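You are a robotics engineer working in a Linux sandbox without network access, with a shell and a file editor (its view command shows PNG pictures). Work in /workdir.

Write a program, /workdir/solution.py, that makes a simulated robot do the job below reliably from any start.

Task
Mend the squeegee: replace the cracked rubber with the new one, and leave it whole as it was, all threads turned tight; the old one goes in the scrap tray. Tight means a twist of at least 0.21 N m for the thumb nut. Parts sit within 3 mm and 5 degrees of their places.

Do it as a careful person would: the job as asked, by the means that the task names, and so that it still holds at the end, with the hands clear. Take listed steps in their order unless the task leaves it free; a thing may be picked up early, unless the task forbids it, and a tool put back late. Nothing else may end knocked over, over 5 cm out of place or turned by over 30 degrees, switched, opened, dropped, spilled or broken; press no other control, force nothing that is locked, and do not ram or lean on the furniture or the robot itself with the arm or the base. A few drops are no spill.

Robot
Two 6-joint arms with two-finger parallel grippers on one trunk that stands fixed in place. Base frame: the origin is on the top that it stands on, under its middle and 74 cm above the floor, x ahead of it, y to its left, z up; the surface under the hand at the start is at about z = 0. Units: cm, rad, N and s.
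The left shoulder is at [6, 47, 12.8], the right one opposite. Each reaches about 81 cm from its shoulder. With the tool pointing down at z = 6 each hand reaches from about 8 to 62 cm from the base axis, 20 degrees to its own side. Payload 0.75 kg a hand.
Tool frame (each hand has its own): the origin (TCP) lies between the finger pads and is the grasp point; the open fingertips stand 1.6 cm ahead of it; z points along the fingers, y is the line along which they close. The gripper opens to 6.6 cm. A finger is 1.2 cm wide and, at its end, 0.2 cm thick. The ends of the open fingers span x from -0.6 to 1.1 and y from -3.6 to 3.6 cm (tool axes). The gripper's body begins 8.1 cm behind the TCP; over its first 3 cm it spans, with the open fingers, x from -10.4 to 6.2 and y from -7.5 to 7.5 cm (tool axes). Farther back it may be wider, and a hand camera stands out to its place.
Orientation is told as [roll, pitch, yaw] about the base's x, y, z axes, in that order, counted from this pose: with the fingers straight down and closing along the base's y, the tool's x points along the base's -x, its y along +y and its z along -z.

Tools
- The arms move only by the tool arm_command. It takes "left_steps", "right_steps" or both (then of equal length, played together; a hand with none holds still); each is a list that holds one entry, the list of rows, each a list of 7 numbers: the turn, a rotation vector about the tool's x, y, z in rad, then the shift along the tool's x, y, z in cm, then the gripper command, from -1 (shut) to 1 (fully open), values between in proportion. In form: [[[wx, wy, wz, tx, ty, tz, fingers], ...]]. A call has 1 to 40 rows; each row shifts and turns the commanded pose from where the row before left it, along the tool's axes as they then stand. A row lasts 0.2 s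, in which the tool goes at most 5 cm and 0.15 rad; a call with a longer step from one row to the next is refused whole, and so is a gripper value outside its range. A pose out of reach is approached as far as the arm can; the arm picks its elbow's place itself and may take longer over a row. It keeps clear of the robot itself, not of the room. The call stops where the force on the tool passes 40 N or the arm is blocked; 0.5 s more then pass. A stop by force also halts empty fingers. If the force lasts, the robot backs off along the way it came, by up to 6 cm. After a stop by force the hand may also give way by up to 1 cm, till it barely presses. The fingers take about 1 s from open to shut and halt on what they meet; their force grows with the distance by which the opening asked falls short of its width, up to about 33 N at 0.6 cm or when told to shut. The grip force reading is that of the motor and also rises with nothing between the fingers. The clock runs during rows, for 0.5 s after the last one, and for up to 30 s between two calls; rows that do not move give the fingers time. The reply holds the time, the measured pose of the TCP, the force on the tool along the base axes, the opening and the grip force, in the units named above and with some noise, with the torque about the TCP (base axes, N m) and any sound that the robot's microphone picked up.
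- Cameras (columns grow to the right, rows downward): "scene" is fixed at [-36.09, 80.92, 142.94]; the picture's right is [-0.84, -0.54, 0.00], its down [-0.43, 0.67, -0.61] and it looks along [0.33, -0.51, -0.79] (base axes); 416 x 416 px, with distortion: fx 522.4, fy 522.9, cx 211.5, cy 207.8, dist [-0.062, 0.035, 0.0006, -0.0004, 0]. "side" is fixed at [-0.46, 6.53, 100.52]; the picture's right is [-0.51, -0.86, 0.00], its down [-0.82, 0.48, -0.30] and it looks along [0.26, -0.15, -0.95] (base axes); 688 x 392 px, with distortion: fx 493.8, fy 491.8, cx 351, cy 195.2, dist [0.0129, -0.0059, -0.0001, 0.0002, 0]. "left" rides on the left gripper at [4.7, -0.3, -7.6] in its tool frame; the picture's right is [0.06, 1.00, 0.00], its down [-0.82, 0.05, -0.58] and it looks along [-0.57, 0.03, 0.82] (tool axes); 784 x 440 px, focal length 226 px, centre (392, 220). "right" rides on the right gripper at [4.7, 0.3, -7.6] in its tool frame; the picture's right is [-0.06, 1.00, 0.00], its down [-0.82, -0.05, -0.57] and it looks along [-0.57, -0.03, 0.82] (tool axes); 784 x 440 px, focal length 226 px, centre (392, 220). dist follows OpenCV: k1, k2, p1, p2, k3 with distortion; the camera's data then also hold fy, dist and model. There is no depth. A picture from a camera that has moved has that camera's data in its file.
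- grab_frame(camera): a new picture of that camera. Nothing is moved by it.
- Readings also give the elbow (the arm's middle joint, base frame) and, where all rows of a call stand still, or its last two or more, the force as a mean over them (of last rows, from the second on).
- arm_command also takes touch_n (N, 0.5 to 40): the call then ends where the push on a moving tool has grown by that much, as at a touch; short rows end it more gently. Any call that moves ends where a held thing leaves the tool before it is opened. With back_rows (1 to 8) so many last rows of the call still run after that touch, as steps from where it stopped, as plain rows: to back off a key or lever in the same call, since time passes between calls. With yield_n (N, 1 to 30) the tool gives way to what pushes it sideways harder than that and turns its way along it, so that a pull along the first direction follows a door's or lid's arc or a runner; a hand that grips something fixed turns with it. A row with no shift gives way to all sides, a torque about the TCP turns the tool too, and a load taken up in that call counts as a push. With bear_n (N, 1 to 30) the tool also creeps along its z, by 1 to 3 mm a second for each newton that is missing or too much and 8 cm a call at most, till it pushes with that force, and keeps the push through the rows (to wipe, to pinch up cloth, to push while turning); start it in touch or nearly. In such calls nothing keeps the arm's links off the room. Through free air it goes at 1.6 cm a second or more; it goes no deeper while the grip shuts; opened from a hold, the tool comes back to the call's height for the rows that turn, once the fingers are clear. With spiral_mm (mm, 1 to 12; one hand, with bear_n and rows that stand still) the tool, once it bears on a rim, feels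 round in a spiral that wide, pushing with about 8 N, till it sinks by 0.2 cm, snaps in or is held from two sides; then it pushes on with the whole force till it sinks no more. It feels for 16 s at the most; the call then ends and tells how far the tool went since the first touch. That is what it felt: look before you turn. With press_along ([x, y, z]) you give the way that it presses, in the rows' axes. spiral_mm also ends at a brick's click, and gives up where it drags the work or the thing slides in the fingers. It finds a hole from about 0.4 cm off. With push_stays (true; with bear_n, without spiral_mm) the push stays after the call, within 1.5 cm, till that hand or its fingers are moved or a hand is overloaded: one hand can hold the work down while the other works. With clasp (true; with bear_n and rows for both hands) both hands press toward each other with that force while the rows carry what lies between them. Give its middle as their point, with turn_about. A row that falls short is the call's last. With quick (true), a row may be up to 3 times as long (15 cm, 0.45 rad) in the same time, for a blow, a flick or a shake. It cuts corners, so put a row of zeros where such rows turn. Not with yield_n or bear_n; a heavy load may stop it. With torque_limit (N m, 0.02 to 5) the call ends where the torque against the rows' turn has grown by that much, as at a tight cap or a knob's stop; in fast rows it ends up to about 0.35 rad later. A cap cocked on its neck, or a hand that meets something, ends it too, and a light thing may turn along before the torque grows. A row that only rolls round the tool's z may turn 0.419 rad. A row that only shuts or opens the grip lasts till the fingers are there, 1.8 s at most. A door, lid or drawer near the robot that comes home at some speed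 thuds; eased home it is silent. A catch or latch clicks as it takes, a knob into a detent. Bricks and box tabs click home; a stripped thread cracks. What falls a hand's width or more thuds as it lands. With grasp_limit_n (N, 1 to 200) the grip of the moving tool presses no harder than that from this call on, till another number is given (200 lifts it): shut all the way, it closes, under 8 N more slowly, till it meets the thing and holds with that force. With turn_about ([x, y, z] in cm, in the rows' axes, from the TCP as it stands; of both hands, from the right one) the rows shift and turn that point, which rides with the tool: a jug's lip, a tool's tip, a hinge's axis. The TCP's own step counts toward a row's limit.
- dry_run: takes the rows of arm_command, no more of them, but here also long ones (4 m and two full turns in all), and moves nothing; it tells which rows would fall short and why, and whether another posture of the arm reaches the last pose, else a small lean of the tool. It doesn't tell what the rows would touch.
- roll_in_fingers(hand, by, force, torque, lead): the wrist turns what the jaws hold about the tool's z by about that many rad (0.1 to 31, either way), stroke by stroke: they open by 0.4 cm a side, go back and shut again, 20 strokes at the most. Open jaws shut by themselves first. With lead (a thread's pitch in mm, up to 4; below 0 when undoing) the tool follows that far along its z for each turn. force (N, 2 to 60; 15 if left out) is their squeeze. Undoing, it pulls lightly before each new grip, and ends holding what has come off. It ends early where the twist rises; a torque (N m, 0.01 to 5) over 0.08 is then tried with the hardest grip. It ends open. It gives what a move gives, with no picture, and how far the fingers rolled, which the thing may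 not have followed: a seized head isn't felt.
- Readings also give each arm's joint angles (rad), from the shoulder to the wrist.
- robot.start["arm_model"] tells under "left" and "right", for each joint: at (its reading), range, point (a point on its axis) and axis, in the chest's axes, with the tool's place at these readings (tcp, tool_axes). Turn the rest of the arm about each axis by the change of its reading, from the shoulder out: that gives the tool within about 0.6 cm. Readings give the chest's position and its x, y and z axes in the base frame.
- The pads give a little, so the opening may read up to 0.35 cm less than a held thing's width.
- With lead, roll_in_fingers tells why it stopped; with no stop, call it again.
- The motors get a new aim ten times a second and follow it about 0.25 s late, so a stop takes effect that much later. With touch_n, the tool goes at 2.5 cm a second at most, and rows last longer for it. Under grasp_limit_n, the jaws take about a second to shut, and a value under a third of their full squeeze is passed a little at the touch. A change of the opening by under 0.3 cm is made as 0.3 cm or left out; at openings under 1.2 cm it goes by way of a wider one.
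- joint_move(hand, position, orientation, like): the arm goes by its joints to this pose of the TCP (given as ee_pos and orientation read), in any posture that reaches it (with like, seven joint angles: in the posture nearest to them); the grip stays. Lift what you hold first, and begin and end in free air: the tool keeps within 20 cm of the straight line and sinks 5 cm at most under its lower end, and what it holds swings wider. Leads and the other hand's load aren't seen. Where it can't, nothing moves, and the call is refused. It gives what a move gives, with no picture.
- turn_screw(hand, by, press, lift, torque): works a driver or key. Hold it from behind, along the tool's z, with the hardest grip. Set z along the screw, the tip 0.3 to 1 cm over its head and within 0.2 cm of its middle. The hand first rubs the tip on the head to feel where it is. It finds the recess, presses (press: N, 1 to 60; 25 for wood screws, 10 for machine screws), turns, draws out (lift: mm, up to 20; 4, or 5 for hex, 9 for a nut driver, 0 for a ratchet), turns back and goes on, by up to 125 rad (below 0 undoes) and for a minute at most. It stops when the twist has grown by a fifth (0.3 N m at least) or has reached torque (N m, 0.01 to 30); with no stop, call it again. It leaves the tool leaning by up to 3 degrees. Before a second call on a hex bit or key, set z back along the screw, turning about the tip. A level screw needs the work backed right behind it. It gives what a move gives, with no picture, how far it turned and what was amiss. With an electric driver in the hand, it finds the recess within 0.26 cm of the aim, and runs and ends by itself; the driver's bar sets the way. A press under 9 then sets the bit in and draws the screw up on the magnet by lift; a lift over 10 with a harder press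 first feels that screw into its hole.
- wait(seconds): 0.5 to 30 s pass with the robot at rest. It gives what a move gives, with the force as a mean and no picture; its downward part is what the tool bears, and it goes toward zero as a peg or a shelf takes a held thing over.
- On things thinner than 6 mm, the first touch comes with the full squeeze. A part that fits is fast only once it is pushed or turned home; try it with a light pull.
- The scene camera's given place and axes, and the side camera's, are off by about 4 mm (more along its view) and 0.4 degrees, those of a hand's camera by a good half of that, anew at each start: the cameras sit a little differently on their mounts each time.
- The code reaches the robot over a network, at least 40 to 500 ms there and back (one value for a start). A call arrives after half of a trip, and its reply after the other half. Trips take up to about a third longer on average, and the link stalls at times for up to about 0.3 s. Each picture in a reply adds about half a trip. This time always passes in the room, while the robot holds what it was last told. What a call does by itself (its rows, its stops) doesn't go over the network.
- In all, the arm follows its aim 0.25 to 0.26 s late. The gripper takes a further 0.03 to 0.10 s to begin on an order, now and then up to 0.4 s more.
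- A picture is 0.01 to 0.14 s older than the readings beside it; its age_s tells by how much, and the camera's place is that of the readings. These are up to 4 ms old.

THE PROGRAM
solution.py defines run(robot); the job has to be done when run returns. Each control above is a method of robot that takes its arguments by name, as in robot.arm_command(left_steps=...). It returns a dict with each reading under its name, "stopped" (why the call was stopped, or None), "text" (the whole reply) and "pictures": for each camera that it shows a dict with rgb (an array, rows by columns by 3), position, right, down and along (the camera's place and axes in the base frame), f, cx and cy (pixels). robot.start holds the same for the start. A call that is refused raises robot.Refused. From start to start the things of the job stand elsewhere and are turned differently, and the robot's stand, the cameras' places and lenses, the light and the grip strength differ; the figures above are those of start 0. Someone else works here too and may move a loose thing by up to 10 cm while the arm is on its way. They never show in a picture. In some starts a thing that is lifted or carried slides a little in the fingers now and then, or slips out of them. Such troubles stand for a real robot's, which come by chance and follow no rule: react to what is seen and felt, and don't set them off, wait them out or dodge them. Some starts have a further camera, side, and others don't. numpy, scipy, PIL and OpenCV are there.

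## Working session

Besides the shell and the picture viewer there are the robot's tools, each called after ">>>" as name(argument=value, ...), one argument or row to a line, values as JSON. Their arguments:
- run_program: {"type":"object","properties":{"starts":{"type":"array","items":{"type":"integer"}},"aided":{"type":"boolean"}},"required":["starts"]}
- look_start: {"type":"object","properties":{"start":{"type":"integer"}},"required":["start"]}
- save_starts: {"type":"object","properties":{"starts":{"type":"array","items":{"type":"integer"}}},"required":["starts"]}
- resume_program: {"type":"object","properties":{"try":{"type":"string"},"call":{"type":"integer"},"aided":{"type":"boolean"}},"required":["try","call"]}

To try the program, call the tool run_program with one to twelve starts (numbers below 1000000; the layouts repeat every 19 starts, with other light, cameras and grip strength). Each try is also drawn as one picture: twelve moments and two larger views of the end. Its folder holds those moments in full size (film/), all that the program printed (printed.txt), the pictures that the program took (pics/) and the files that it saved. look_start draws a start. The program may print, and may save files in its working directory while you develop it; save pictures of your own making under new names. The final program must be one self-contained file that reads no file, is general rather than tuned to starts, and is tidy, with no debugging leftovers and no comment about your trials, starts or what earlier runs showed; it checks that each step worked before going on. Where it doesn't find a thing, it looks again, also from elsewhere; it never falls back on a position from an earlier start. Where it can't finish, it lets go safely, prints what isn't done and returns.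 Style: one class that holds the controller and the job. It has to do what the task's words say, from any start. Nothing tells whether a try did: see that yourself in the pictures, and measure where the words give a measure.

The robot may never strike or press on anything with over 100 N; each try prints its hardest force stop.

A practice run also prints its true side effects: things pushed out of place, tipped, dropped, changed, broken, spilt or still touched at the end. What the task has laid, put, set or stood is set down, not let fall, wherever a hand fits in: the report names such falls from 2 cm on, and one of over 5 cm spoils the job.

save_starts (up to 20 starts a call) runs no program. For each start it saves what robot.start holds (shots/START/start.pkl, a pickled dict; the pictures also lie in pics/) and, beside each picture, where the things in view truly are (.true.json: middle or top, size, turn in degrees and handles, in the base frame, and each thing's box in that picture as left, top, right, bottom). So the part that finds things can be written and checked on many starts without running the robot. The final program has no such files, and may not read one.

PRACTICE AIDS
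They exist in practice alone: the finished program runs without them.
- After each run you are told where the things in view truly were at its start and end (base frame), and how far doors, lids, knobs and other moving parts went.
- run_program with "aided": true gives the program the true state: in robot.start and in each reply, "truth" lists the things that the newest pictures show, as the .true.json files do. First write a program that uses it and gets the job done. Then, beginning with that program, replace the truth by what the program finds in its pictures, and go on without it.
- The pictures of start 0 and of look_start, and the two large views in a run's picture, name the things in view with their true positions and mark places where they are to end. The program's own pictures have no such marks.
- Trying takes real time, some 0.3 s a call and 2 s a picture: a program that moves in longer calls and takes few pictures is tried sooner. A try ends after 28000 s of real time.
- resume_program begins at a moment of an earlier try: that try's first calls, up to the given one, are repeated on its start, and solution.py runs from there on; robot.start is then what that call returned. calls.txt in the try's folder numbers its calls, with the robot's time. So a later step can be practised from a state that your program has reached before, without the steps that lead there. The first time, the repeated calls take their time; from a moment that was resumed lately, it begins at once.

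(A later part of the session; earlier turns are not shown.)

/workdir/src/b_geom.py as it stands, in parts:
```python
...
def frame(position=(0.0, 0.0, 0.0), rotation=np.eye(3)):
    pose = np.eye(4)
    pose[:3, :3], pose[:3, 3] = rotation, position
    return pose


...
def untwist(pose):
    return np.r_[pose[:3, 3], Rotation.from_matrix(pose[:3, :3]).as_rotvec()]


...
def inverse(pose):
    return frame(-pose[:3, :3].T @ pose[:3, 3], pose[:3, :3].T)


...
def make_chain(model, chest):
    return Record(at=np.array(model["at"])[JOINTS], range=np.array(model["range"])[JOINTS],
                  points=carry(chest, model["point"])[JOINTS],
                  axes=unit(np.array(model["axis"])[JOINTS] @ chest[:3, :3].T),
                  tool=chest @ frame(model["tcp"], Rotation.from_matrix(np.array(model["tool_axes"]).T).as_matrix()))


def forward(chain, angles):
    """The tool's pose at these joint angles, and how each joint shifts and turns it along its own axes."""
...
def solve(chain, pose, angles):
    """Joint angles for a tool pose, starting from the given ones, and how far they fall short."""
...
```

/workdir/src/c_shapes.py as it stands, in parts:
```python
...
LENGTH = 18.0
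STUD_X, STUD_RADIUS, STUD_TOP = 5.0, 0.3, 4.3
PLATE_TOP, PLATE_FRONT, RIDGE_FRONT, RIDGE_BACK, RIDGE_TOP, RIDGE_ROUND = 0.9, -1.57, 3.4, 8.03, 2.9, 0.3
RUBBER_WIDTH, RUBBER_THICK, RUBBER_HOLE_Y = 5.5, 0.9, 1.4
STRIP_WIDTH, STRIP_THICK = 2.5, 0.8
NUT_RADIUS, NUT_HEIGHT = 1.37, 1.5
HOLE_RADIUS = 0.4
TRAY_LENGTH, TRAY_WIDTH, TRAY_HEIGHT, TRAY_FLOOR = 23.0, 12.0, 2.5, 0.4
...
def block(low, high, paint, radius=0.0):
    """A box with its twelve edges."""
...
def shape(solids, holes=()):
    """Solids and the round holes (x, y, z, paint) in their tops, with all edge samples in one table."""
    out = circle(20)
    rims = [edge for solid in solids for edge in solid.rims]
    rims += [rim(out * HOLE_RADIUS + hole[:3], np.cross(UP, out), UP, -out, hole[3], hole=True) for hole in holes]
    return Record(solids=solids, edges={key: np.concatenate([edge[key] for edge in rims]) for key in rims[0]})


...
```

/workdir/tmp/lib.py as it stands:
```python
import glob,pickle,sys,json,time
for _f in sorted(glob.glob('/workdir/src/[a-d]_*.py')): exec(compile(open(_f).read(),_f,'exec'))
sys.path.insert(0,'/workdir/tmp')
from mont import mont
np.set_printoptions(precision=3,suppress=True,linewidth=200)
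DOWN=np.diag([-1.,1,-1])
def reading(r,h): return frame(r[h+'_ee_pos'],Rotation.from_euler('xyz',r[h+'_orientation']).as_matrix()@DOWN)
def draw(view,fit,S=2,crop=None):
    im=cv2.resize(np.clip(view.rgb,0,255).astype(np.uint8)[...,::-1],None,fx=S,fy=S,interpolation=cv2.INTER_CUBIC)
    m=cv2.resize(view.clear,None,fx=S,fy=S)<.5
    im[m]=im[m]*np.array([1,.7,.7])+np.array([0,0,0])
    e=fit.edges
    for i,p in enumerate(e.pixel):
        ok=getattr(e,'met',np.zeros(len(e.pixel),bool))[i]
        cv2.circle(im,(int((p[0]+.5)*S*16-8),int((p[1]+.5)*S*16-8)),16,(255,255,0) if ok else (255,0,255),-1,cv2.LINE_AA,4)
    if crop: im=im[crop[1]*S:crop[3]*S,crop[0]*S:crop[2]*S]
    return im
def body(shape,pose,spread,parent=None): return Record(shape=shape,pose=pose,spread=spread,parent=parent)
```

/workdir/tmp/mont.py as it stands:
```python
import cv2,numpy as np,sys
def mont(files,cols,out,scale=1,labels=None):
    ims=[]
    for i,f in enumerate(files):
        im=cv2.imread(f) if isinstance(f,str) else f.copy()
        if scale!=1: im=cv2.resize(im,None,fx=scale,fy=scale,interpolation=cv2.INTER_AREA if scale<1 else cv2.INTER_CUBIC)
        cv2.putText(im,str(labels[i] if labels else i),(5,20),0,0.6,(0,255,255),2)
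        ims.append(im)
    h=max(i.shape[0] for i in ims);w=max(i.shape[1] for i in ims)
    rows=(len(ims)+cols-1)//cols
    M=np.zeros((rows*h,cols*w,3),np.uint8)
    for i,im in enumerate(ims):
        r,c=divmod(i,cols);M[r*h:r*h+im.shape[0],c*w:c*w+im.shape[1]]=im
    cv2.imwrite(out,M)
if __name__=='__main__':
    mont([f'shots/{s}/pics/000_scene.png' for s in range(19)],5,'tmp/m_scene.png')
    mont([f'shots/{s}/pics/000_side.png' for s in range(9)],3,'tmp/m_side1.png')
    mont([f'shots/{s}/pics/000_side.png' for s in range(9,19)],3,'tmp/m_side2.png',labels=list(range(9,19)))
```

```bash
cd /workdir; sed -i 's/^PLATE_TOP, PLATE_FRONT.*/PLATE_TOP, PLATE_FRONT, RIDGE_FRONT, RIDGE_BACK, RIDGE_TOP, RIDGE_ROUND = 0.9, -1.55, 3.5, 8.05, 2.4, 0.45/; s/RUBBER_HOLE_Y = 5.5, 0.9, 1.4/RUBBER_HOLE_Y = 5.5, 0.9, 1.39/; s/NUT_HEIGHT = 1.37, 1.5/NUT_HEIGHT = 1.385, 1.5/; s/^HOLE_RADIUS = 0.4/HOLE_RADIUS = 0.38/; s/0.3, 4.3$/0.3, 4.32/' src/c_shapes.py
cat > tmp/t4.py <<'E'
exec(open('/workdir/tmp/lib.py').read())
np.set_printoptions(precision=2)
P=pickle.load(open('tmp/poses.pkl','rb'))
for s in (0,12):
    d=pickle.load(open(f'shots/{s}/start.pkl','rb')); h='right'
    ch=make_chain(d['arm_model'][h],frame(d['chest position']))
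    Js=[];E=[];Q=[];Rs=[]
    for ss,read,tool,fr,r,f in P:
        if ss!=s: continue
        q,_=solve(ch,read,np.array(r[h+'_joint angles'])[JOINTS]); _,J=forward(ch,q)
        q2,_=solve(ch,tool,q)
        E.append(untwist(inverse(read)@tool)); Js.append(J); Q.append(q); Rs.append(read)
        print(np.round(q,2),'dq',np.round((q2-q)*1000).astype(int),'base',tool[:3,3]-read[:3,3],np.degrees(read[:3,:3]@E[-1][3:]))
    W=np.array([1,1,1,15,15,15])
    def fit(basis,name):
        A=np.vstack([basis(J,T,q)*W[:,None] for J,T,q in zip(Js,Rs,Q)]); y=np.concatenate([e*W for e in E])
        x=np.linalg.solve(A.T@A+1e-3*np.eye(A.shape[1]),A.T@y); r=(y-A@x).reshape(-1,6)/W
        print(name,'rms',r[:,:3].std(0),np.degrees(r[:,3:].std(0)),'x',np.round(x,3))
    def basef(T):
        Ti=inverse(T); R=Ti[:3,:3]; p=T[:3,3]-[6,-47,0]
        return np.block([[R,R@np.cross(np.eye(3),p).T],[np.zeros((3,3)),R]])
    fit(lambda J,T,q:J,'joints')
    fit(lambda J,T,q:np.c_[J,basef(T)[:,:3]],'joints+shift')
    fit(lambda J,T,q:np.c_[J,basef(T)],'joints+base')
    fit(lambda J,T,q:np.c_[J,basef(T),np.eye(6)],'joints+base+tool')
E
python3 tmp/t4.py
```

```text
[1.02 0.31 1.55 0.11 1.21 0.99] dq [ 23 -21  25  -4 -61  62] base [-0.56  0.88  0.28] [ 2.48 -1.43 -2.51]
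[1.08 0.31 1.54 0.09 1.36 1.56] dq [ 23 -17  21   0 -61  62] base [-0.59  0.96  0.06] [ 2.46 -1.56 -2.5 ]
[ 1.18  0.31  1.52 -0.14  1.34  2.21] dq [ 24 -15  18  -4 -53  64] base [-0.7   0.97  0.16] [ 3.07 -1.33 -1.81]
[ 1.18  0.42  1.37 -0.03  1.39  2.68] dq [ 22 -17  22  -5 -59  62] base [-0.65  0.93  0.12] [ 2.85 -1.42 -2.12]
[1.03 0.2  1.67 0.07 1.11 2.99] dq [ 22 -21  25  -9 -59  64] base [-0.45  0.76  0.34] [ 2.6  -1.41 -2.37]
[1.02 0.2  1.64 0.07 1.15 3.05] dq [ 21 -21  24  -8 -57  61] base [-0.42  0.73  0.33] [ 2.53 -1.36 -2.36]
[1.02 0.2  1.64 0.07 1.15 3.04] dq [ 20 -20  23  -7 -57  61] base [-0.4   0.76  0.3 ] [ 2.52 -1.35 -2.36]
[0.97 0.12 1.68 0.31 1.13 2.63] dq [ 21 -22  24  -7 -62  61] base [-0.3   0.67  0.4 ] [ 2.14 -1.14 -2.98]
[0.85 0.36 1.4  0.47 1.39 2.09] dq [ 14 -27  37   3 -73  44] base [-0.19  0.65  0.14] [ 1.47 -1.38 -3.32]
[0.9  0.25 1.62 0.48 1.07 1.71] dq [ 24 -20  23 -13 -68  64] base [-0.2   0.72  0.32] [ 1.31 -1.37 -3.35]
[0.9  0.09 1.85 0.38 0.94 1.35] dq [ 23 -24  25  -6 -65  62] base [-0.25  0.64  0.43] [ 2.03 -1.26 -3.06]
[0.85 0.37 1.56 0.5  1.25 0.85] dq [ 18 -27  37   4 -74  47] base [-0.26  0.64  0.13] [ 1.22 -1.55 -3.38]
[0.89 0.29 1.64 0.53 1.07 0.51] dq [ 20 -27  33   3 -72  49] base [-0.26  0.6   0.33] [ 1.55 -1.22 -3.34]
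[0.95 0.29 1.59 0.41 1.11 0.26] dq [ 21 -26  31  -2 -69  55] base [-0.39  0.67  0.36] [ 1.84 -1.18 -3.12]
[ 0.83  0.23  1.84  0.78  0.98 -0.52] dq [ 20 -25  30   6 -68  45] base [-0.15  0.38  0.17] [ 0.42 -1.   -3.45]
[ 0.9   0.24  1.76  0.69  1.   -0.76] dq [ 19 -28  34   6 -70  44] base [-0.24  0.39  0.26] [ 1.03 -0.93 -3.44]
[ 0.83  0.18  1.76  0.54  1.17 -1.09] dq [ 18 -26  30   4 -62  50] base [-0.25  0.51  0.19] [ 0.99 -1.09 -3.26]
[ 0.82  0.31  1.69  0.64  1.1  -1.57] dq [ 17 -27  37   4 -70  45] base [-0.21  0.39  0.11] [ 0.64 -1.17 -3.46]
[ 0.81  0.31  1.54  0.42  1.26 -1.78] dq [ 14 -27  36   2 -64  46] base [-0.23  0.46  0.16] [ 1.22 -1.27 -3.13]
[0.9  0.24 1.76 0.52 0.97 0.09] dq [ 24 -24  27  -5 -68  60] base [-0.28  0.62  0.34] [ 1.32 -1.29 -3.3 ]
[0.9  0.21 1.77 0.52 0.97 0.08] dq [ 23 -24  27  -4 -67  59] base [-0.28  0.59  0.35] [ 1.36 -1.16 -3.3 ]
[0.89 0.23 1.76 0.52 0.97 0.09] dq [ 23 -24  27  -3 -68  58] base [-0.27  0.61  0.33] [ 1.35 -1.21 -3.3 ]
[0.9  0.24 1.77 0.52 0.97 0.08] dq [ 24 -24  27  -5 -68  60] base [-0.28  0.61  0.34] [ 1.28 -1.31 -3.3 ]
[0.9  0.24 1.76 0.52 0.97 0.08] dq [ 24 -25  28  -4 -69  59] base [-0.29  0.61  0.35] [ 1.34 -1.29 -3.31]
joints rms [0.08 0.06 0.04] [0.19 0.17 0.16] x [ 0.02 -0.02  0.03  0.   -0.06  0.05]
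joints+shift rms [0.04 0.03 0.03] [0.09 0.1  0.05] x [-0.    0.   -0.01 -0.   -0.05  0.04 -1.25 -0.07  0.02]
joints+base rms [0.04 0.03 0.03] [0.1  0.11 0.03] x [ 0.11  0.02 -0.01 -0.01 -0.05  0.03 -1.38  0.23  0.14  0.02 -0.01 -0.11]
joints+base+tool rms [0.02 0.02 0.03] [0.09 0.1  0.03] x [ 0.03  0.01 -0.01  0.   -0.05  0.02 -1.19 -0.17  0.09  0.   -0.   -0.03  0.03  0.1  -0.04 -0.   -0.    0.02]
[0.72 0.17 1.73 0.12 1.2  0.67] dq [ 44 -16  22 -64 -55 -13] base [-0.11  0.65 -0.03] [-0.76 -4.54  4.17]
[0.78 0.16 1.76 0.06 1.31 1.26] dq [ 45 -12  17 -59 -54 -14] base [ 0.    0.76 -0.11] [-0.15 -4.24  4.43]
[ 0.88  0.12  1.78 -0.14  1.22  1.92] dq [ 47  -6  10 -65 -47 -11] base [0.02 1.08 0.16] [-0.31 -4.09  4.93]
[ 0.91  0.21  1.69 -0.05  1.27  2.42] dq [ 44  -3   8 -66 -51 -13] base [ 0.11  1.02 -0.03] [-0.07 -4.33  4.7 ]
[0.69 0.07 1.84 0.13 1.1  2.63] dq [ 43 -11  12 -74 -54 -10] base [0.24 0.65 0.1 ] [-1.15 -5.06  4.18]
[0.73 0.18 1.66 0.05 1.29 3.06] dq [ 37  -9  12 -67 -54 -20] base [0.35 0.66 0.02] [-0.78 -4.66  4.27]
[0.73 0.19 1.66 0.05 1.29 3.06] dq [ 37 -10  13 -67 -54 -20] base [0.34 0.65 0.02] [-0.76 -4.68  4.25]
[0.68 0.13 1.66 0.26 1.28 2.67] dq [ 40 -12  14 -68 -60 -17] base [ 0.22  0.59 -0.13] [-0.93 -5.26  3.39]
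[0.56 0.35 1.42 0.41 1.51 2.13] dq [ 37 -17  23 -63 -68 -26] base [ 0.1   0.52 -0.5 ] [-1.02 -5.21  2.81]
[0.61 0.25 1.63 0.41 1.2  1.77] dq [ 42 -18  22 -70 -68 -17] base [-0.02  0.56 -0.26] [-1.33 -5.56  3.12]
[0.6  0.08 1.84 0.3  1.1  1.41] dq [ 44 -19  21 -66 -62 -13] base [-0.03  0.52 -0.04] [-1.25 -5.15  3.67]
[0.56 0.34 1.6  0.43 1.36 0.91] dq [ 38 -19  27 -59 -65 -23] base [-0.14  0.39 -0.5 ] [-1.07 -4.89  3.28]
[0.6  0.27 1.66 0.45 1.19 0.58] dq [ 40 -20  26 -63 -63 -21] base [-0.2   0.41 -0.33] [-1.26 -5.1   3.27]
[0.66 0.27 1.6  0.35 1.24 0.31] dq [ 41 -18  25 -66 -61 -17] base [-0.19  0.48 -0.29] [-1.11 -5.02  3.43]
[ 0.53  0.21  1.86  0.66  1.09 -0.41] dq [ 36 -22  29 -62 -63 -27] base [-0.37 -0.   -0.59] [-1.94 -5.05  3.18]
[ 0.6   0.21  1.79  0.6   1.11 -0.66] dq [ 33 -22  32 -59 -64 -33] base [-0.29  0.01 -0.54] [-1.36 -5.21  3.22]
[ 0.54  0.16  1.77  0.47  1.3  -1.01] dq [ 33 -23  31 -61 -62 -27] base [-0.11 -0.02 -0.56] [-1.37 -4.88  3.17]
[ 0.52  0.28  1.73  0.56  1.2  -1.49] dq [ 32 -20  30 -66 -64 -28] base [-0.14 -0.07 -0.64] [-1.88 -5.07  3.2 ]
[ 0.52  0.28  1.55  0.35  1.38 -1.73] dq [ 30 -17  25 -66 -57 -29] base [ 0.15  0.06 -0.46] [-1.72 -4.69  3.31]
[0.6  0.22 1.77 0.44 1.1  0.16] dq [ 42 -23  30 -66 -66 -18] base [-0.27  0.31 -0.3 ] [-1.41 -5.24  3.57]
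[0.6  0.19 1.79 0.44 1.1  0.16] dq [ 41 -22  29 -66 -65 -19] base [-0.25  0.29 -0.31] [-1.45 -5.19  3.5 ]
[0.6  0.2  1.78 0.44 1.1  0.16] dq [ 41 -23  31 -66 -67 -19] base [-0.26  0.29 -0.31] [-1.41 -5.26  3.53]
[0.61 0.22 1.79 0.44 1.09 0.16] dq [ 41 -22  29 -66 -65 -19] base [-0.25  0.27 -0.3 ] [-1.37 -5.18  3.63]
[0.6  0.21 1.79 0.44 1.09 0.16] dq [ 41 -23  30 -65 -65 -20] base [-0.27  0.29 -0.28] [-1.33 -5.2   3.6 ]
joints rms [0.1  0.06 0.06] [0.23 0.21 0.1 ] x [ 0.04 -0.02  0.02 -0.06 -0.06 -0.02]
joints+shift rms [0.05 0.06 0.07] [0.13 0.11 0.11] x [ 0.02  0.01 -0.01 -0.06 -0.06 -0.04 -1.13  0.08  0.56]
joints+base rms [0.05 0.06 0.07] [0.14 0.11 0.13] x [ 0.7   0.03 -0.   -0.07 -0.06 -0.04 -1.    0.22  0.61  0.01 -0.01 -0.68]
joints+base+tool rms [0.02 0.02 0.02] [0.09 0.08 0.05] x [ 0.03 -0.   -0.   -0.05 -0.05 -0.02 -0.78 -0.08 -0.   -0.01 -0.   -0.01  0.2   0.09 -0.15 -0.    0.   -0.02]
```

```bash
cd /workdir; ls; ls src tmp runs; for f in src/*.py; do echo "#### $f"; cat $f; done
```

```text
pics
runs
shots
solution.py
src
start0
tmp
runs:
002_start0
003_start0
003_start12
003_start16
003_start2
003_start5
003_start9
004_start0
004_start12

src:
a_head.py
b_geom.py
c_shapes.py
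d_vision.py

tmp:
a.py
base.py
fing.pkl
fingfit.py
leaf.png
lib.py
lst.py
m1.png
m2.png
m_scene.png
m_side1.png
m_side2.png
mont.py
poses.pkl
t1.py
t2.py
t3.py
t4.py
viz.py
#### src/a_head.py
"""Mend the squeegee: swap its cracked rubber for the new one and turn the thumb nuts tight.

Lengths are in cm, angles in rad. Poses are 4x4 matrices. A part's frame lies in the middle of its
underside with x along its length; the handle's lies under the middle between its two studs.
"""
from types import SimpleNamespace as Record

import cv2
import numpy as np
from scipy.ndimage import map_coordinates
from scipy.spatial.transform import Rotation

#### src/b_geom.py

# ---------------------------------------------------------------- poses

def frame(position=(0.0, 0.0, 0.0), rotation=np.eye(3)):
    pose = np.eye(4)
    pose[:3, :3], pose[:3, 3] = rotation, position
    return pose


def twist(step):
    """The pose for a shift (first three numbers) and a rotation vector (last three)."""
    return frame(step[:3], Rotation.from_rotvec(step[3:]).as_matrix())


def untwist(pose):
    return np.r_[pose[:3, 3], Rotation.from_matrix(pose[:3, :3]).as_rotvec()]


def flat(x=0.0, y=0.0, z=0.0, yaw=0.0):
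    return twist(np.array([x, y, z, 0.0, 0.0, yaw]))


def inverse(pose):
    return frame(-pose[:3, :3].T @ pose[:3, 3], pose[:3, :3].T)


def carry(pose, points):
    return np.asarray(points, float) @ pose[:3, :3].T + pose[:3, 3]


def yaw_of(pose):
    return np.arctan2(pose[1, 0], pose[0, 0])


def wrap(angle, period=2 * np.pi):
    return (angle + period / 2) % period - period / 2


def unit(vectors):
    return vectors / (np.linalg.norm(vectors, axis=-1, keepdims=True) + 1e-12)


# ---------------------------------------------------------------- the arm's chain

JOINTS = [0, 1, 3, 4, 5, 6]
POINTING_DOWN = np.diag([-1.0, 1.0, -1.0])


def make_chain(model, chest):
    return Record(at=np.array(model["at"])[JOINTS], range=np.array(model["range"])[JOINTS],
                  points=carry(chest, model["point"])[JOINTS],
                  axes=unit(np.array(model["axis"])[JOINTS] @ chest[:3, :3].T),
                  tool=chest @ frame(model["tcp"], Rotation.from_matrix(np.array(model["tool_axes"]).T).as_matrix()))


def forward(chain, angles):
    """The tool's pose at these joint angles, and how each joint shifts and turns it along its own axes."""
    pose, points, axes = np.eye(4), [], []
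    turns = Rotation.from_rotvec(chain.axes * (angles - chain.at)[:, None]).as_matrix()
    for point, axis, turn in zip(chain.points, chain.axes, turns):
        points.append(carry(pose, point))
        axes.append(pose[:3, :3] @ axis)
        pose = pose @ frame(point - turn @ point, turn)
    pose = pose @ chain.tool
    return pose, np.c_[np.cross(axes, pose[:3, 3] - points) @ pose[:3, :3], np.array(axes) @ pose[:3, :3]].T


def solve(chain, pose, angles):
    """Joint angles for a tool pose, starting from the given ones, and how far they fall short."""
    weight = np.array([1, 1, 1, 20, 20, 20.0])
    for _ in range(30):
        reached, slope = forward(chain, angles)
        miss, slope = untwist(inverse(reached) @ pose) * weight, slope * weight[:, None]
        if np.linalg.norm(miss) < 1e-3:
            break
        step = np.linalg.solve(slope.T @ slope + 0.5 * np.eye(6), slope.T @ miss)
        angles = angles + step / max(1.0, abs(step).max() / 0.4)
    return angles, np.linalg.norm(miss)

#### src/c_shapes.py

# ---------------------------------------------------------------- shapes of the parts

LENGTH = 18.0
STUD_X, STUD_RADIUS, STUD_TOP = 5.0, 0.3, 4.32
PLATE_TOP, PLATE_FRONT, RIDGE_FRONT, RIDGE_BACK, RIDGE_TOP, RIDGE_ROUND = 0.9, -1.55, 3.5, 8.05, 2.4, 0.45
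RUBBER_WIDTH, RUBBER_THICK, RUBBER_HOLE_Y = 5.5, 0.9, 1.39
STRIP_WIDTH, STRIP_THICK = 2.5, 0.8
NUT_RADIUS, NUT_HEIGHT = 1.385, 1.5
HOLE_RADIUS = 0.38
TRAY_LENGTH, TRAY_WIDTH, TRAY_HEIGHT, TRAY_FLOOR = 23.0, 12.0, 2.5, 0.4
UP = np.array([0.0, 0.0, 1.0])

# Paints as stretches (from, to, width) in the plane of log(R/G) and log(B/G).
PAINTS = {
    "grey": ((0.02, -0.03), (-0.05, 0.04), 0.07),
    "green": ((-0.38, -0.22), (-1.40, -0.62), 0.12),
    "red": ((0.48, 0.00), (0.95, -0.25), 0.09),
    "brown": ((0.22, -0.17), (0.48, -0.45), 0.09),
    "brass": ((0.15, -0.62), (0.25, -1.30), 0.12),
    "blue": ((-0.16, 0.33), (-0.55, 0.68), 0.10),
}
PAINT_NAMES = list(PAINTS)


def rim(points, along, face, other, paint, radius=0.0, hole=False):
    """Samples of an edge between two faces; a rounded edge lies `radius` outside them."""
    count = len(points)
    return dict(point=points, along=np.broadcast_to(along, (count, 3)), face=np.broadcast_to(face, (count, 3)),
                other=np.broadcast_to(other, (count, 3)), radius=np.full(count, radius),
                paint=np.full(count, PAINT_NAMES.index(paint)), hole=np.full(count, hole))


def block(low, high, paint, radius=0.0):
    """A box with its twelve edges."""
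    low, high, axes = np.array(low, float), np.array(high, float), np.eye(3)
    ends, rims = (low + radius, high - radius), []
    for a, b, c in ((0, 1, 2), (1, 2, 0), (2, 0, 1)):
        span = ends[1][a] - ends[0][a]
        steps = np.linspace(0.15, span - 0.15, max(2, int(span / 0.3)))
        for i in (0, 1):
            for j in (0, 1):
                corner = axes[a] * ends[0][a] + axes[b] * ends[i][b] + axes[c] * ends[j][c]
                rims.append(rim(corner + steps[:, None] * axes[a], axes[a],
                                axes[b] * (2 * i - 1), axes[c] * (2 * j - 1), paint, radius))
    shave = radius * 0.3
    return Record(normals=np.r_[axes, -axes], offsets=np.r_[high, -low] - shave, paint=paint, rims=rims)


def circle(count):
    angles = np.arange(count) * 2 * np.pi / count
    return np.c_[np.cos(angles), np.sin(angles), np.zeros(count)]


def peg(x, y, radius, bottom, top, paint, count):
    """An upright cylinder with its top edge and its two flanks."""
    out, sides = circle(count), circle(12)
    axis = np.c_[np.full(6, x), np.full(6, y), np.linspace(bottom + 0.2, top - 0.15, 6)]
    rims = [rim(out * radius + (x, y, top), np.cross(UP, out), UP, out, paint),
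            rim(axis, UP, np.zeros(3), np.zeros(3), paint, radius),
            rim(axis, -UP, np.zeros(3), np.zeros(3), paint, radius)]
    return Record(normals=np.r_[sides, [UP, -UP]], paint=paint, rims=rims,
                  offsets=np.r_[sides @ (x, y, 0.0) + radius, top, -bottom])


def shape(solids, holes=()):
    """Solids and the round holes (x, y, z, paint) in their tops, with all edge samples in one table."""
    out = circle(20)
    rims = [edge for solid in solids for edge in solid.rims]
    rims += [rim(out * HOLE_RADIUS + hole[:3], np.cross(UP, out), UP, -out, hole[3], hole=True) for hole in holes]
    return Record(solids=solids, edges={key: np.concatenate([edge[key] for edge in rims]) for key in rims[0]})


def bar(width, thick, hole_y, paint):
    return shape([block((-LENGTH / 2, -width / 2, 0), (LENGTH / 2, width / 2, thick), paint)],
                 [(x, hole_y, thick, paint) for x in (-STUD_X, STUD_X)])


def make_shapes():
    nut = shape([peg(0, 0, NUT_RADIUS, 0, NUT_HEIGHT, "brass", 48)], [(0, 0, NUT_HEIGHT, "brass")])
    return {
        "handle": shape([block((-LENGTH / 2, PLATE_FRONT, 0), (LENGTH / 2, RIDGE_BACK - 0.3, PLATE_TOP), "brown"),
                         block((-LENGTH / 2, RIDGE_FRONT, 0), (LENGTH / 2, RIDGE_BACK, RIDGE_TOP), "brown", RIDGE_ROUND)]
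                        + [peg(x, 0, STUD_RADIUS, PLATE_TOP, STUD_TOP, "grey", 16) for x in (-STUD_X, STUD_X)]),
        "old": bar(RUBBER_WIDTH, RUBBER_THICK, RUBBER_HOLE_Y, "red"),
        "new": bar(RUBBER_WIDTH, RUBBER_THICK, RUBBER_HOLE_Y, "green"),
        "strip": bar(STRIP_WIDTH, STRIP_THICK, 0.0, "grey"),
        "nut0": nut,
        "nut1": nut,
        "tray": shape([block((-TRAY_LENGTH / 2, -TRAY_WIDTH / 2, 0), (TRAY_LENGTH / 2, TRAY_WIDTH / 2, TRAY_HEIGHT),
                             "blue", 0.2)]),
    }

#### src/d_vision.py

# ---------------------------------------------------------------- pictures

# Outline of a finger, y counted from its pad: along the back, across the tip, along the far side.
FINGER = np.array([[1.382, 1.608, -1.5], [0.778, 0.024, 1.723], [-0.207, -0.007, 1.627], [-1.919, 0.474, -3.0]])
KNUCKLE = np.array([[2.80, 0.3, -4.85], [2.80, 9.0, -4.85], [0.0, 9.0, -6.0], [-2.5, 0.5, -4.5]])


def camera_pose(picture):
    axes = np.column_stack([picture["right"], picture["down"], picture["along"]])
    return frame(picture["position"], Rotation.from_matrix(axes).as_matrix())


def project(view, points):
    """Pixels of points given in the camera's frame."""
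    x, y = (points[..., :2] / np.maximum(points[..., 2:], 0.05)).transpose(-1, *range(points.ndim - 1))
    k1, k2, p1, p2, k3 = view.dist
    r2 = np.minimum(x * x + y * y, 1.5)
    scale = 1 + r2 * (k1 + r2 * (k2 + r2 * k3))
    return np.stack([view.fx * (x * scale + 2 * p1 * x * y + p2 * (r2 + 2 * x * x)) + view.cx,
                     view.fy * (y * scale + 2 * p2 * x * y + p1 * (r2 + 2 * y * y)) + view.cy], -1)


def sample(image, pixels):
    """The image at any array of pixels; zero outside it."""
    grid = pixels.reshape(-1, pixels.shape[-2], 2).astype(np.float32)
    values = cv2.remap(image, grid[..., 0], grid[..., 1], cv2.INTER_LINEAR)
    return values.reshape(pixels.shape[:-1] + image.shape[2:])


def make_view(picture):
    """A picture with its lens and, for each paint, how likely each pixel is to show it."""
    rgb = picture["rgb"].astype(np.float32)
    view = Record(rgb=cv2.GaussianBlur(rgb, (0, 0), 0.6), clear=np.ones(rgb.shape[:2], np.float32),
                  fx=picture["f"], fy=picture.get("fy", picture["f"]), cx=picture["cx"] - 0.5, cy=picture["cy"] - 0.5,
                  dist=picture.get("dist", np.zeros(5)), pose=camera_pose(picture))
    logs = np.log(cv2.GaussianBlur(rgb, (0, 0), 0.8) + 8)
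    chroma = logs[..., [0, 2]] - logs[..., 1:2]
    top = np.stack(np.meshgrid(np.arange(0.0, 60), np.arange(-50.0, 50), [0.0]), -1)[:, :, 0]
    on_top = project(view, carry(inverse(view.pose), top))
    tints = sample(chroma, on_top)[sample(view.rgb, on_top).mean(-1) > 70]
    tints = tints[np.linalg.norm(tints, axis=-1) < 0.25]
    if len(tints) > 20:
        chroma -= np.median(tints, axis=0)
    likely = []
    for start, end, width in PAINTS.values():
        start, span = np.float32(start), np.float32(end) - np.float32(start)
        share = np.clip((chroma - start) @ span / (span @ span), 0, 1)
        likely.append(np.exp(-((chroma - start - share[..., None] * span) ** 2).sum(-1) / (2 * width ** 2)))
    view.paint = np.array(likely) / (np.sum(likely, axis=0) + np.float32(0.01))
    view.light = logs.mean(-1)
    return view


def finger_points(points, gap, side):
    return (points + (0, gap / 2, 0)) * (1, side, 1)


def mask_fingers(view, mount, gap):
    """Mark what the hand's own fingers hide."""
    wedge = np.array([FINGER[1] + 2 * (FINGER[0] - FINGER[1]), FINGER[1], FINGER[2], KNUCKLE[3]])
    for side in (1, -1):
        for outline in (wedge, KNUCKLE):
            pixels = project(view, carry(inverse(mount), finger_points(outline, gap, side)))
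            cv2.fillPoly(view.clear, [pixels.round().astype(np.int32)], 0.0)
    view.clear[int(view.clear.shape[0] * 0.85):] = 0
    view.clear = cv2.erode(view.clear, np.ones((3, 3), np.uint8))


def peak(strength, score, steps):
    """Per row: the step of best score, refined by the strength round it, and that score."""
    rows = np.arange(len(score))[:, None]
    best = np.clip(score.argmax(1), 3, len(steps) - 4)[:, None] + np.arange(-3, 4)
    weight = np.maximum(strength[rows, best], 0) ** 2 + 1e-9
    return (weight * steps[best]).sum(1) / weight.sum(1), score.max(1)


def fit_mount(shots, mount):
    """Where the camera really sits on the hand, from the fingers' outlines in (view, gap) shots."""
    spread, offset = np.array([0.25] * 3 + [0.004] * 3), np.zeros(6)
    lines = [(view, finger_points(FINGER[i] + np.linspace(*span)[:, None] * (FINGER[i + 1] - FINGER[i]), gap, side), side)
             for view, gap in shots for side in (1, -1)
             for i, span in enumerate(((0.1, 0.97, 25), (0.2, 0.8, 8), (0.03, 0.9, 25)))]

    def pixels(step):
        back = inverse(frame(mount[:3, 3] + step[:3], mount[:3, :3] @ twist(step)[:3, :3]))
        return [project(view, carry(back, points)) for view, points, _ in lines]

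    for reach in (24, 16, 8, 4, 3):
        steps, targets, normals, good = np.arange(-reach, reach + 0.1, 0.5), [], [], []
        for (view, _, side), at in zip(lines, pixels(offset)):
            normal = unit(at[-1] - at[0])[::-1] * (-side, side)
            bright = sample(view.rgb, at[:, None] + steps[:, None] * normal).mean(-1)
            rise = np.gradient(bright, axis=1)
            shift, score = peak(rise, rise / (bright + 20) * (bright < 170), steps)
            targets.append(at + shift[:, None] * normal)
            normals.append(np.broadcast_to(normal, at.shape))
            good.append(score > 0.04)
        targets, normals, good = map(np.concatenate, (targets, normals, good))

        def misses(step):
            return ((targets - np.concatenate(pixels(step))) * normals).sum(1)

        for scale in (reach / 2, reach / 4, reach / 8, reach / 8):
            miss = misses(offset)
            slope = np.column_stack([(miss - misses(offset + 1e-5 * axis)) / 1e-5 for axis in np.eye(6)])
            weight = good / (1 + (miss / scale) ** 2) ** 2 / 0.4 ** 2
            offset = offset + np.linalg.solve(slope.T @ (slope * weight[:, None]) + np.diag(spread ** -2),
                                              slope.T @ (weight * miss) - offset / spread ** 2)
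    return frame(mount[:3, 3] + offset[:3], mount[:3, :3] @ twist(offset)[:3, :3]), np.mean(good & (abs(miss) < 0.8))


# ---------------------------------------------------------------- fitting shapes to a picture

def lineage(bodies, name):
    return [] if name is None else [name] + lineage(bodies, bodies[name].parent)


def placed(bodies, name):
    """A body's pose in the base frame."""
    body = bodies[name]
    return body.pose if body.parent is None else placed(bodies, body.parent) @ body.pose


def cast(seen, rays):
    """Depth and paint of the first solid on each ray from the camera; the bare top counts as grey."""
    depth, paint = np.full(len(rays), np.inf), np.zeros(len(rays), int)
    for solids, pose in seen:
        origin, local = inverse(pose)[:3, 3], rays @ pose[:3, :3]
        for solid in solids:
            rate = local @ solid.normals.T
            reach = (solid.offsets - solid.normals @ origin) / np.where(abs(rate) < 1e-9, 1e-9, rate)
            enter, leave = np.where(rate < 0, reach, 0).max(1), np.where(rate >= 0, reach, np.inf).min(1)
            hit = (enter < leave) & (enter < depth)
            depth[hit], paint[hit] = enter[hit], PAINT_NAMES.index(solid.paint)
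    return depth, paint


def outline(view, bodies):
    """The edge samples that the camera should see, in its frame, with the paints inside and outside."""
    back = inverse(placed(bodies, "camera"))
    poses = {name: back @ placed(bodies, name) for name, body in bodies.items() if body.shape}
    tables = []
    for name, pose in poses.items():
        edges = bodies[name].shape.edges
        point = carry(pose, edges["point"])
        along, face, other = (edges[key] @ pose[:3, :3].T for key in ("along", "face", "other"))
        facing, flank = (face * point).sum(1), ~edges["face"].any(1)
        out = unit(np.cross(along, point))
        out *= np.where(edges["hole"], -1, np.where(flank | ((out * (face + other)).sum(1) > 0), 1, -1))[:, None]
        out[edges["hole"]] *= np.sign((out * other).sum(1))[edges["hole"], None]
        keep = np.where(edges["hole"], facing < 0, flank | (facing * (other * point).sum(1) < 0)) & (point[:, 2] > 2)
        tables.append((np.full(keep.sum(), name), (point + out * edges["radius"][:, None])[keep], along[keep],
                       out[keep], edges["paint"][keep], edges["hole"][keep]))
    owner, point, along, out, inside, hole = (np.concatenate(column) for column in zip(*tables))
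    pixel = project(view, point)
    normal = unit(project(view, point + 0.01 * along) - pixel)[:, ::-1] * (1, -1)
    normal *= np.sign(((project(view, point + 0.01 * out) - pixel) * normal).sum(1))[:, None]
    solids, step = [(bodies[name].shape.solids, pose) for name, pose in poses.items()], out * point[:, 2:] / view.fx
    distance = np.linalg.norm(point, axis=1)
    near, inner = cast(solids, unit(point - 1.5 * step))
    far, outside = cast(solids, unit(point + 1.5 * step))
    keep = (np.minimum(near, far) > distance - np.where(hole, 0.4, 0.9)) & (inner == inside)
    keep &= hole | (outside != inside) | ((far == np.inf) & (inside == 0))
    keep &= sample(view.clear, pixel[:, None] + np.array([[-2.5], [0.0], [2.5]]) * normal[:, None]).min(1) > 0.99
    return Record(owner=owner[keep], point=point[keep], pixel=pixel[keep], normal=normal[keep],
                  inside=inside[keep], outside=outside[keep], hole=hole[keep])


def find_edges(view, edges, reach):
    """How far along its normal each expected edge lies in the picture, and how clearly it shows."""
    steps = np.arange(-reach - 3, reach + 3.1, 0.5)
    pixels = edges.pixel[:, None] + steps[:, None] * edges.normal[:, None]
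    paints, rows = np.array([sample(paint, pixels) for paint in view.paint]), np.arange(len(pixels))
    own, light = paints[edges.inside, rows], sample(view.light, pixels)
    kernel = np.float32([[1, 1, 1, 1, 0, 0, 0, -1, -1, -1, -1]]) / 4
    darker = cv2.filter2D(light, -1, kernel, borderType=cv2.BORDER_REPLICATE)
    fading = cv2.filter2D(own, -1, kernel, borderType=cv2.BORDER_REPLICATE)
    rising = -cv2.filter2D(paints[edges.outside, rows], -1, kernel, borderType=cv2.BORDER_REPLICATE)
    change = np.where((edges.inside == edges.outside)[:, None], np.minimum(2 * abs(darker), 0.6), (fading + rising) / 2)
    change = np.where(edges.hole[:, None], np.maximum(np.minimum(1.5 * darker, 1), fading), change)
    strength = np.linalg.norm(np.gradient(sample(view.rgb, pixels), axis=1), axis=-1)
    clear = cv2.erode(sample(view.clear, pixels), np.ones((1, 7), np.uint8)) > 0.99
    score = change * strength / (strength + 8) * clear * (abs(steps) <= reach) * (1 - 0.4 * (steps / reach) ** 2)
    return peak(strength, score, steps)


def fit_scene(view, bodies, reaches):
    """Move the bodies that have a spread till their outlines meet the picture's edges.

    Gives, for each body with a shape, how many of its edge samples were expected and how many were met.
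    """
    free = [name for name, body in bodies.items() if body.spread is not None]
    before = {name: bodies[name].pose for name in free}
    stiffness = np.zeros((6 * len(free), 6 * len(free)))
    for i, name in enumerate(free):
        spread = np.asarray(bodies[name].spread, float)
        stiffness[6 * i:6 * i + 6, 6 * i:6 * i + 6] = np.linalg.inv(spread if spread.ndim == 2 else np.diag(spread ** 2))
    moving_camera = lineage(bodies, "camera")
    for reach in reaches:
        edges = outline(view, bodies)
        if len(edges.point) == 0:
            return Record(expected={}, met={}, spread={}, edges=edges)
        shift, score = find_edges(view, edges, reach)
        pull = np.column_stack([((project(view, edges.point + 1e-4 * axis) - edges.pixel) * edges.normal).sum(1) / 1e-4
                                for axis in np.eye(3)])
        back, slopes = inverse(placed(bodies, "camera")), []
        for name in free:
            pose = back @ placed(bodies, name)
            riders = [owner for owner in bodies if name in lineage(bodies, owner)]
            sign = np.isin(edges.owner, riders).astype(float) - (name in moving_camera)
            lever = np.cross(edges.point - pose[:3, 3], pull)
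            slopes.append(sign[:, None] * np.c_[pull @ pose[:3, :3], lever @ pose[:3, :3]])
        slope = np.hstack(slopes)
        strayed = np.concatenate([untwist(inverse(before[name]) @ bodies[name].pose) for name in free])
        trust, step = np.clip(score * 3 - 0.2, 0, 1) / 0.7 ** 2, np.zeros(len(strayed))
        for scale in np.geomspace(reach, max(0.8, reach / 4), 5):
            weight = trust / (1 + ((shift - slope @ step) / scale) ** 2) ** 2 / max(1.0, scale) ** 2
            firmness = slope.T @ (slope * weight[:, None]) + stiffness
            step = np.linalg.solve(firmness, slope.T @ (weight * shift) - stiffness @ strayed)
        for i, name in enumerate(free):
            bodies[name].pose = bodies[name].pose @ twist(step[6 * i:6 * i + 6])
    edges.miss = shift - slope @ step
    edges.met = (trust > 0.3) & (abs(edges.miss) < 1.2)
    doubt = np.linalg.inv(firmness)
    names = [name for name, body in bodies.items() if body.shape]
    return Record(expected={name: int(np.sum(edges.owner == name)) for name in names},
                  met={name: int(np.sum(edges.met[edges.owner == name])) for name in names},
                  spread={name: doubt[6 * i:6 * i + 6, 6 * i:6 * i + 6] for i, name in enumerate(free)}, edges=edges)


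# ---------------------------------------------------------------- searching the top

CELL = 0.5
TOP_LOW, TOP_SIZE = np.array([-15.0, -70.0]), (180, 280)


def from_above(views, paint, height):
    """Evidence for (+) or against (-) a paint at that height over each cell of the top."""
    cells = np.stack(np.meshgrid(*map(np.arange, TOP_SIZE), indexing="ij"), -1) * CELL + TOP_LOW
    points, total, count = np.dstack([cells, np.full(TOP_SIZE, height)]), 0.0, 0.0
    for view in views:
        local = carry(inverse(view.pose), points)
        pixels = project(view, local)
        shown = sample(view.clear * (view.light > 3.9), pixels) * (local[..., 2] > 0.3 * np.linalg.norm(local, axis=-1))
        total = total + shown * (2 * sample(view.paint[PAINT_NAMES.index(paint)], pixels) - 1)
        count = count + shown
    return (total / np.maximum(count, 1)).astype(np.float32)


def search(views, patches, near=None, within=np.inf, turn=np.pi, taken=()):
    """The flat pose at which the patches (paint, height, x0, x1, y0, y1) best explain the views, and its score.

    A patch counts for its own paint inside it and against that paint in a border round it.
    """
    half = int(max(np.abs([patch[2:] for patch in patches]).max() * 1.25 + 2, 4) / CELL)
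    x, y = np.meshgrid(*[np.arange(-half, half + 1) * CELL] * 2, indexing="ij")
    maps = [from_above(views, *patch[:2]) for patch in patches]
    cells = np.stack(np.meshgrid(*map(np.arange, TOP_SIZE), indexing="ij"), -1) * CELL + TOP_LOW
    centre = np.zeros(2) if near is None else near[:2, 3]
    allowed = np.linalg.norm(cells - centre, axis=-1) <= within
    for spot, radius in taken:
        allowed &= np.linalg.norm(cells - spot[:2], axis=-1) > radius
    best = (-np.inf, None)
    for yaw in np.arange(-turn, turn + 0.01, np.pi / 45) + (0 if near is None else yaw_of(near)):
        u, v = x * np.cos(yaw) + y * np.sin(yaw), y * np.cos(yaw) - x * np.sin(yaw)
        score, area = 0.0, 0.0
        for evidence, (_, _, x0, x1, y0, y1) in zip(maps, patches):
            outside = np.maximum(np.maximum(x0 - u, u - x1), np.maximum(y0 - v, v - y1))
            inner = np.clip(0.5 - outside / CELL, 0, 1).astype(np.float32)
            border = ((outside > 0.6) & (outside < 2.0)).astype(np.float32)
            score = (score + cv2.filter2D(np.where(evidence > 0, evidence, 0.5 * evidence), -1, inner)
                     - cv2.filter2D(np.maximum(evidence, 0), -1, border))
            area += inner.sum()
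        score = np.where(allowed, score / area, -np.inf)
        cell = np.unravel_index(score.argmax(), TOP_SIZE)
        if score[cell] > best[0]:
            best = (score[cell], flat(*cells[cell], yaw=yaw))
    return best[1], best[0]
```

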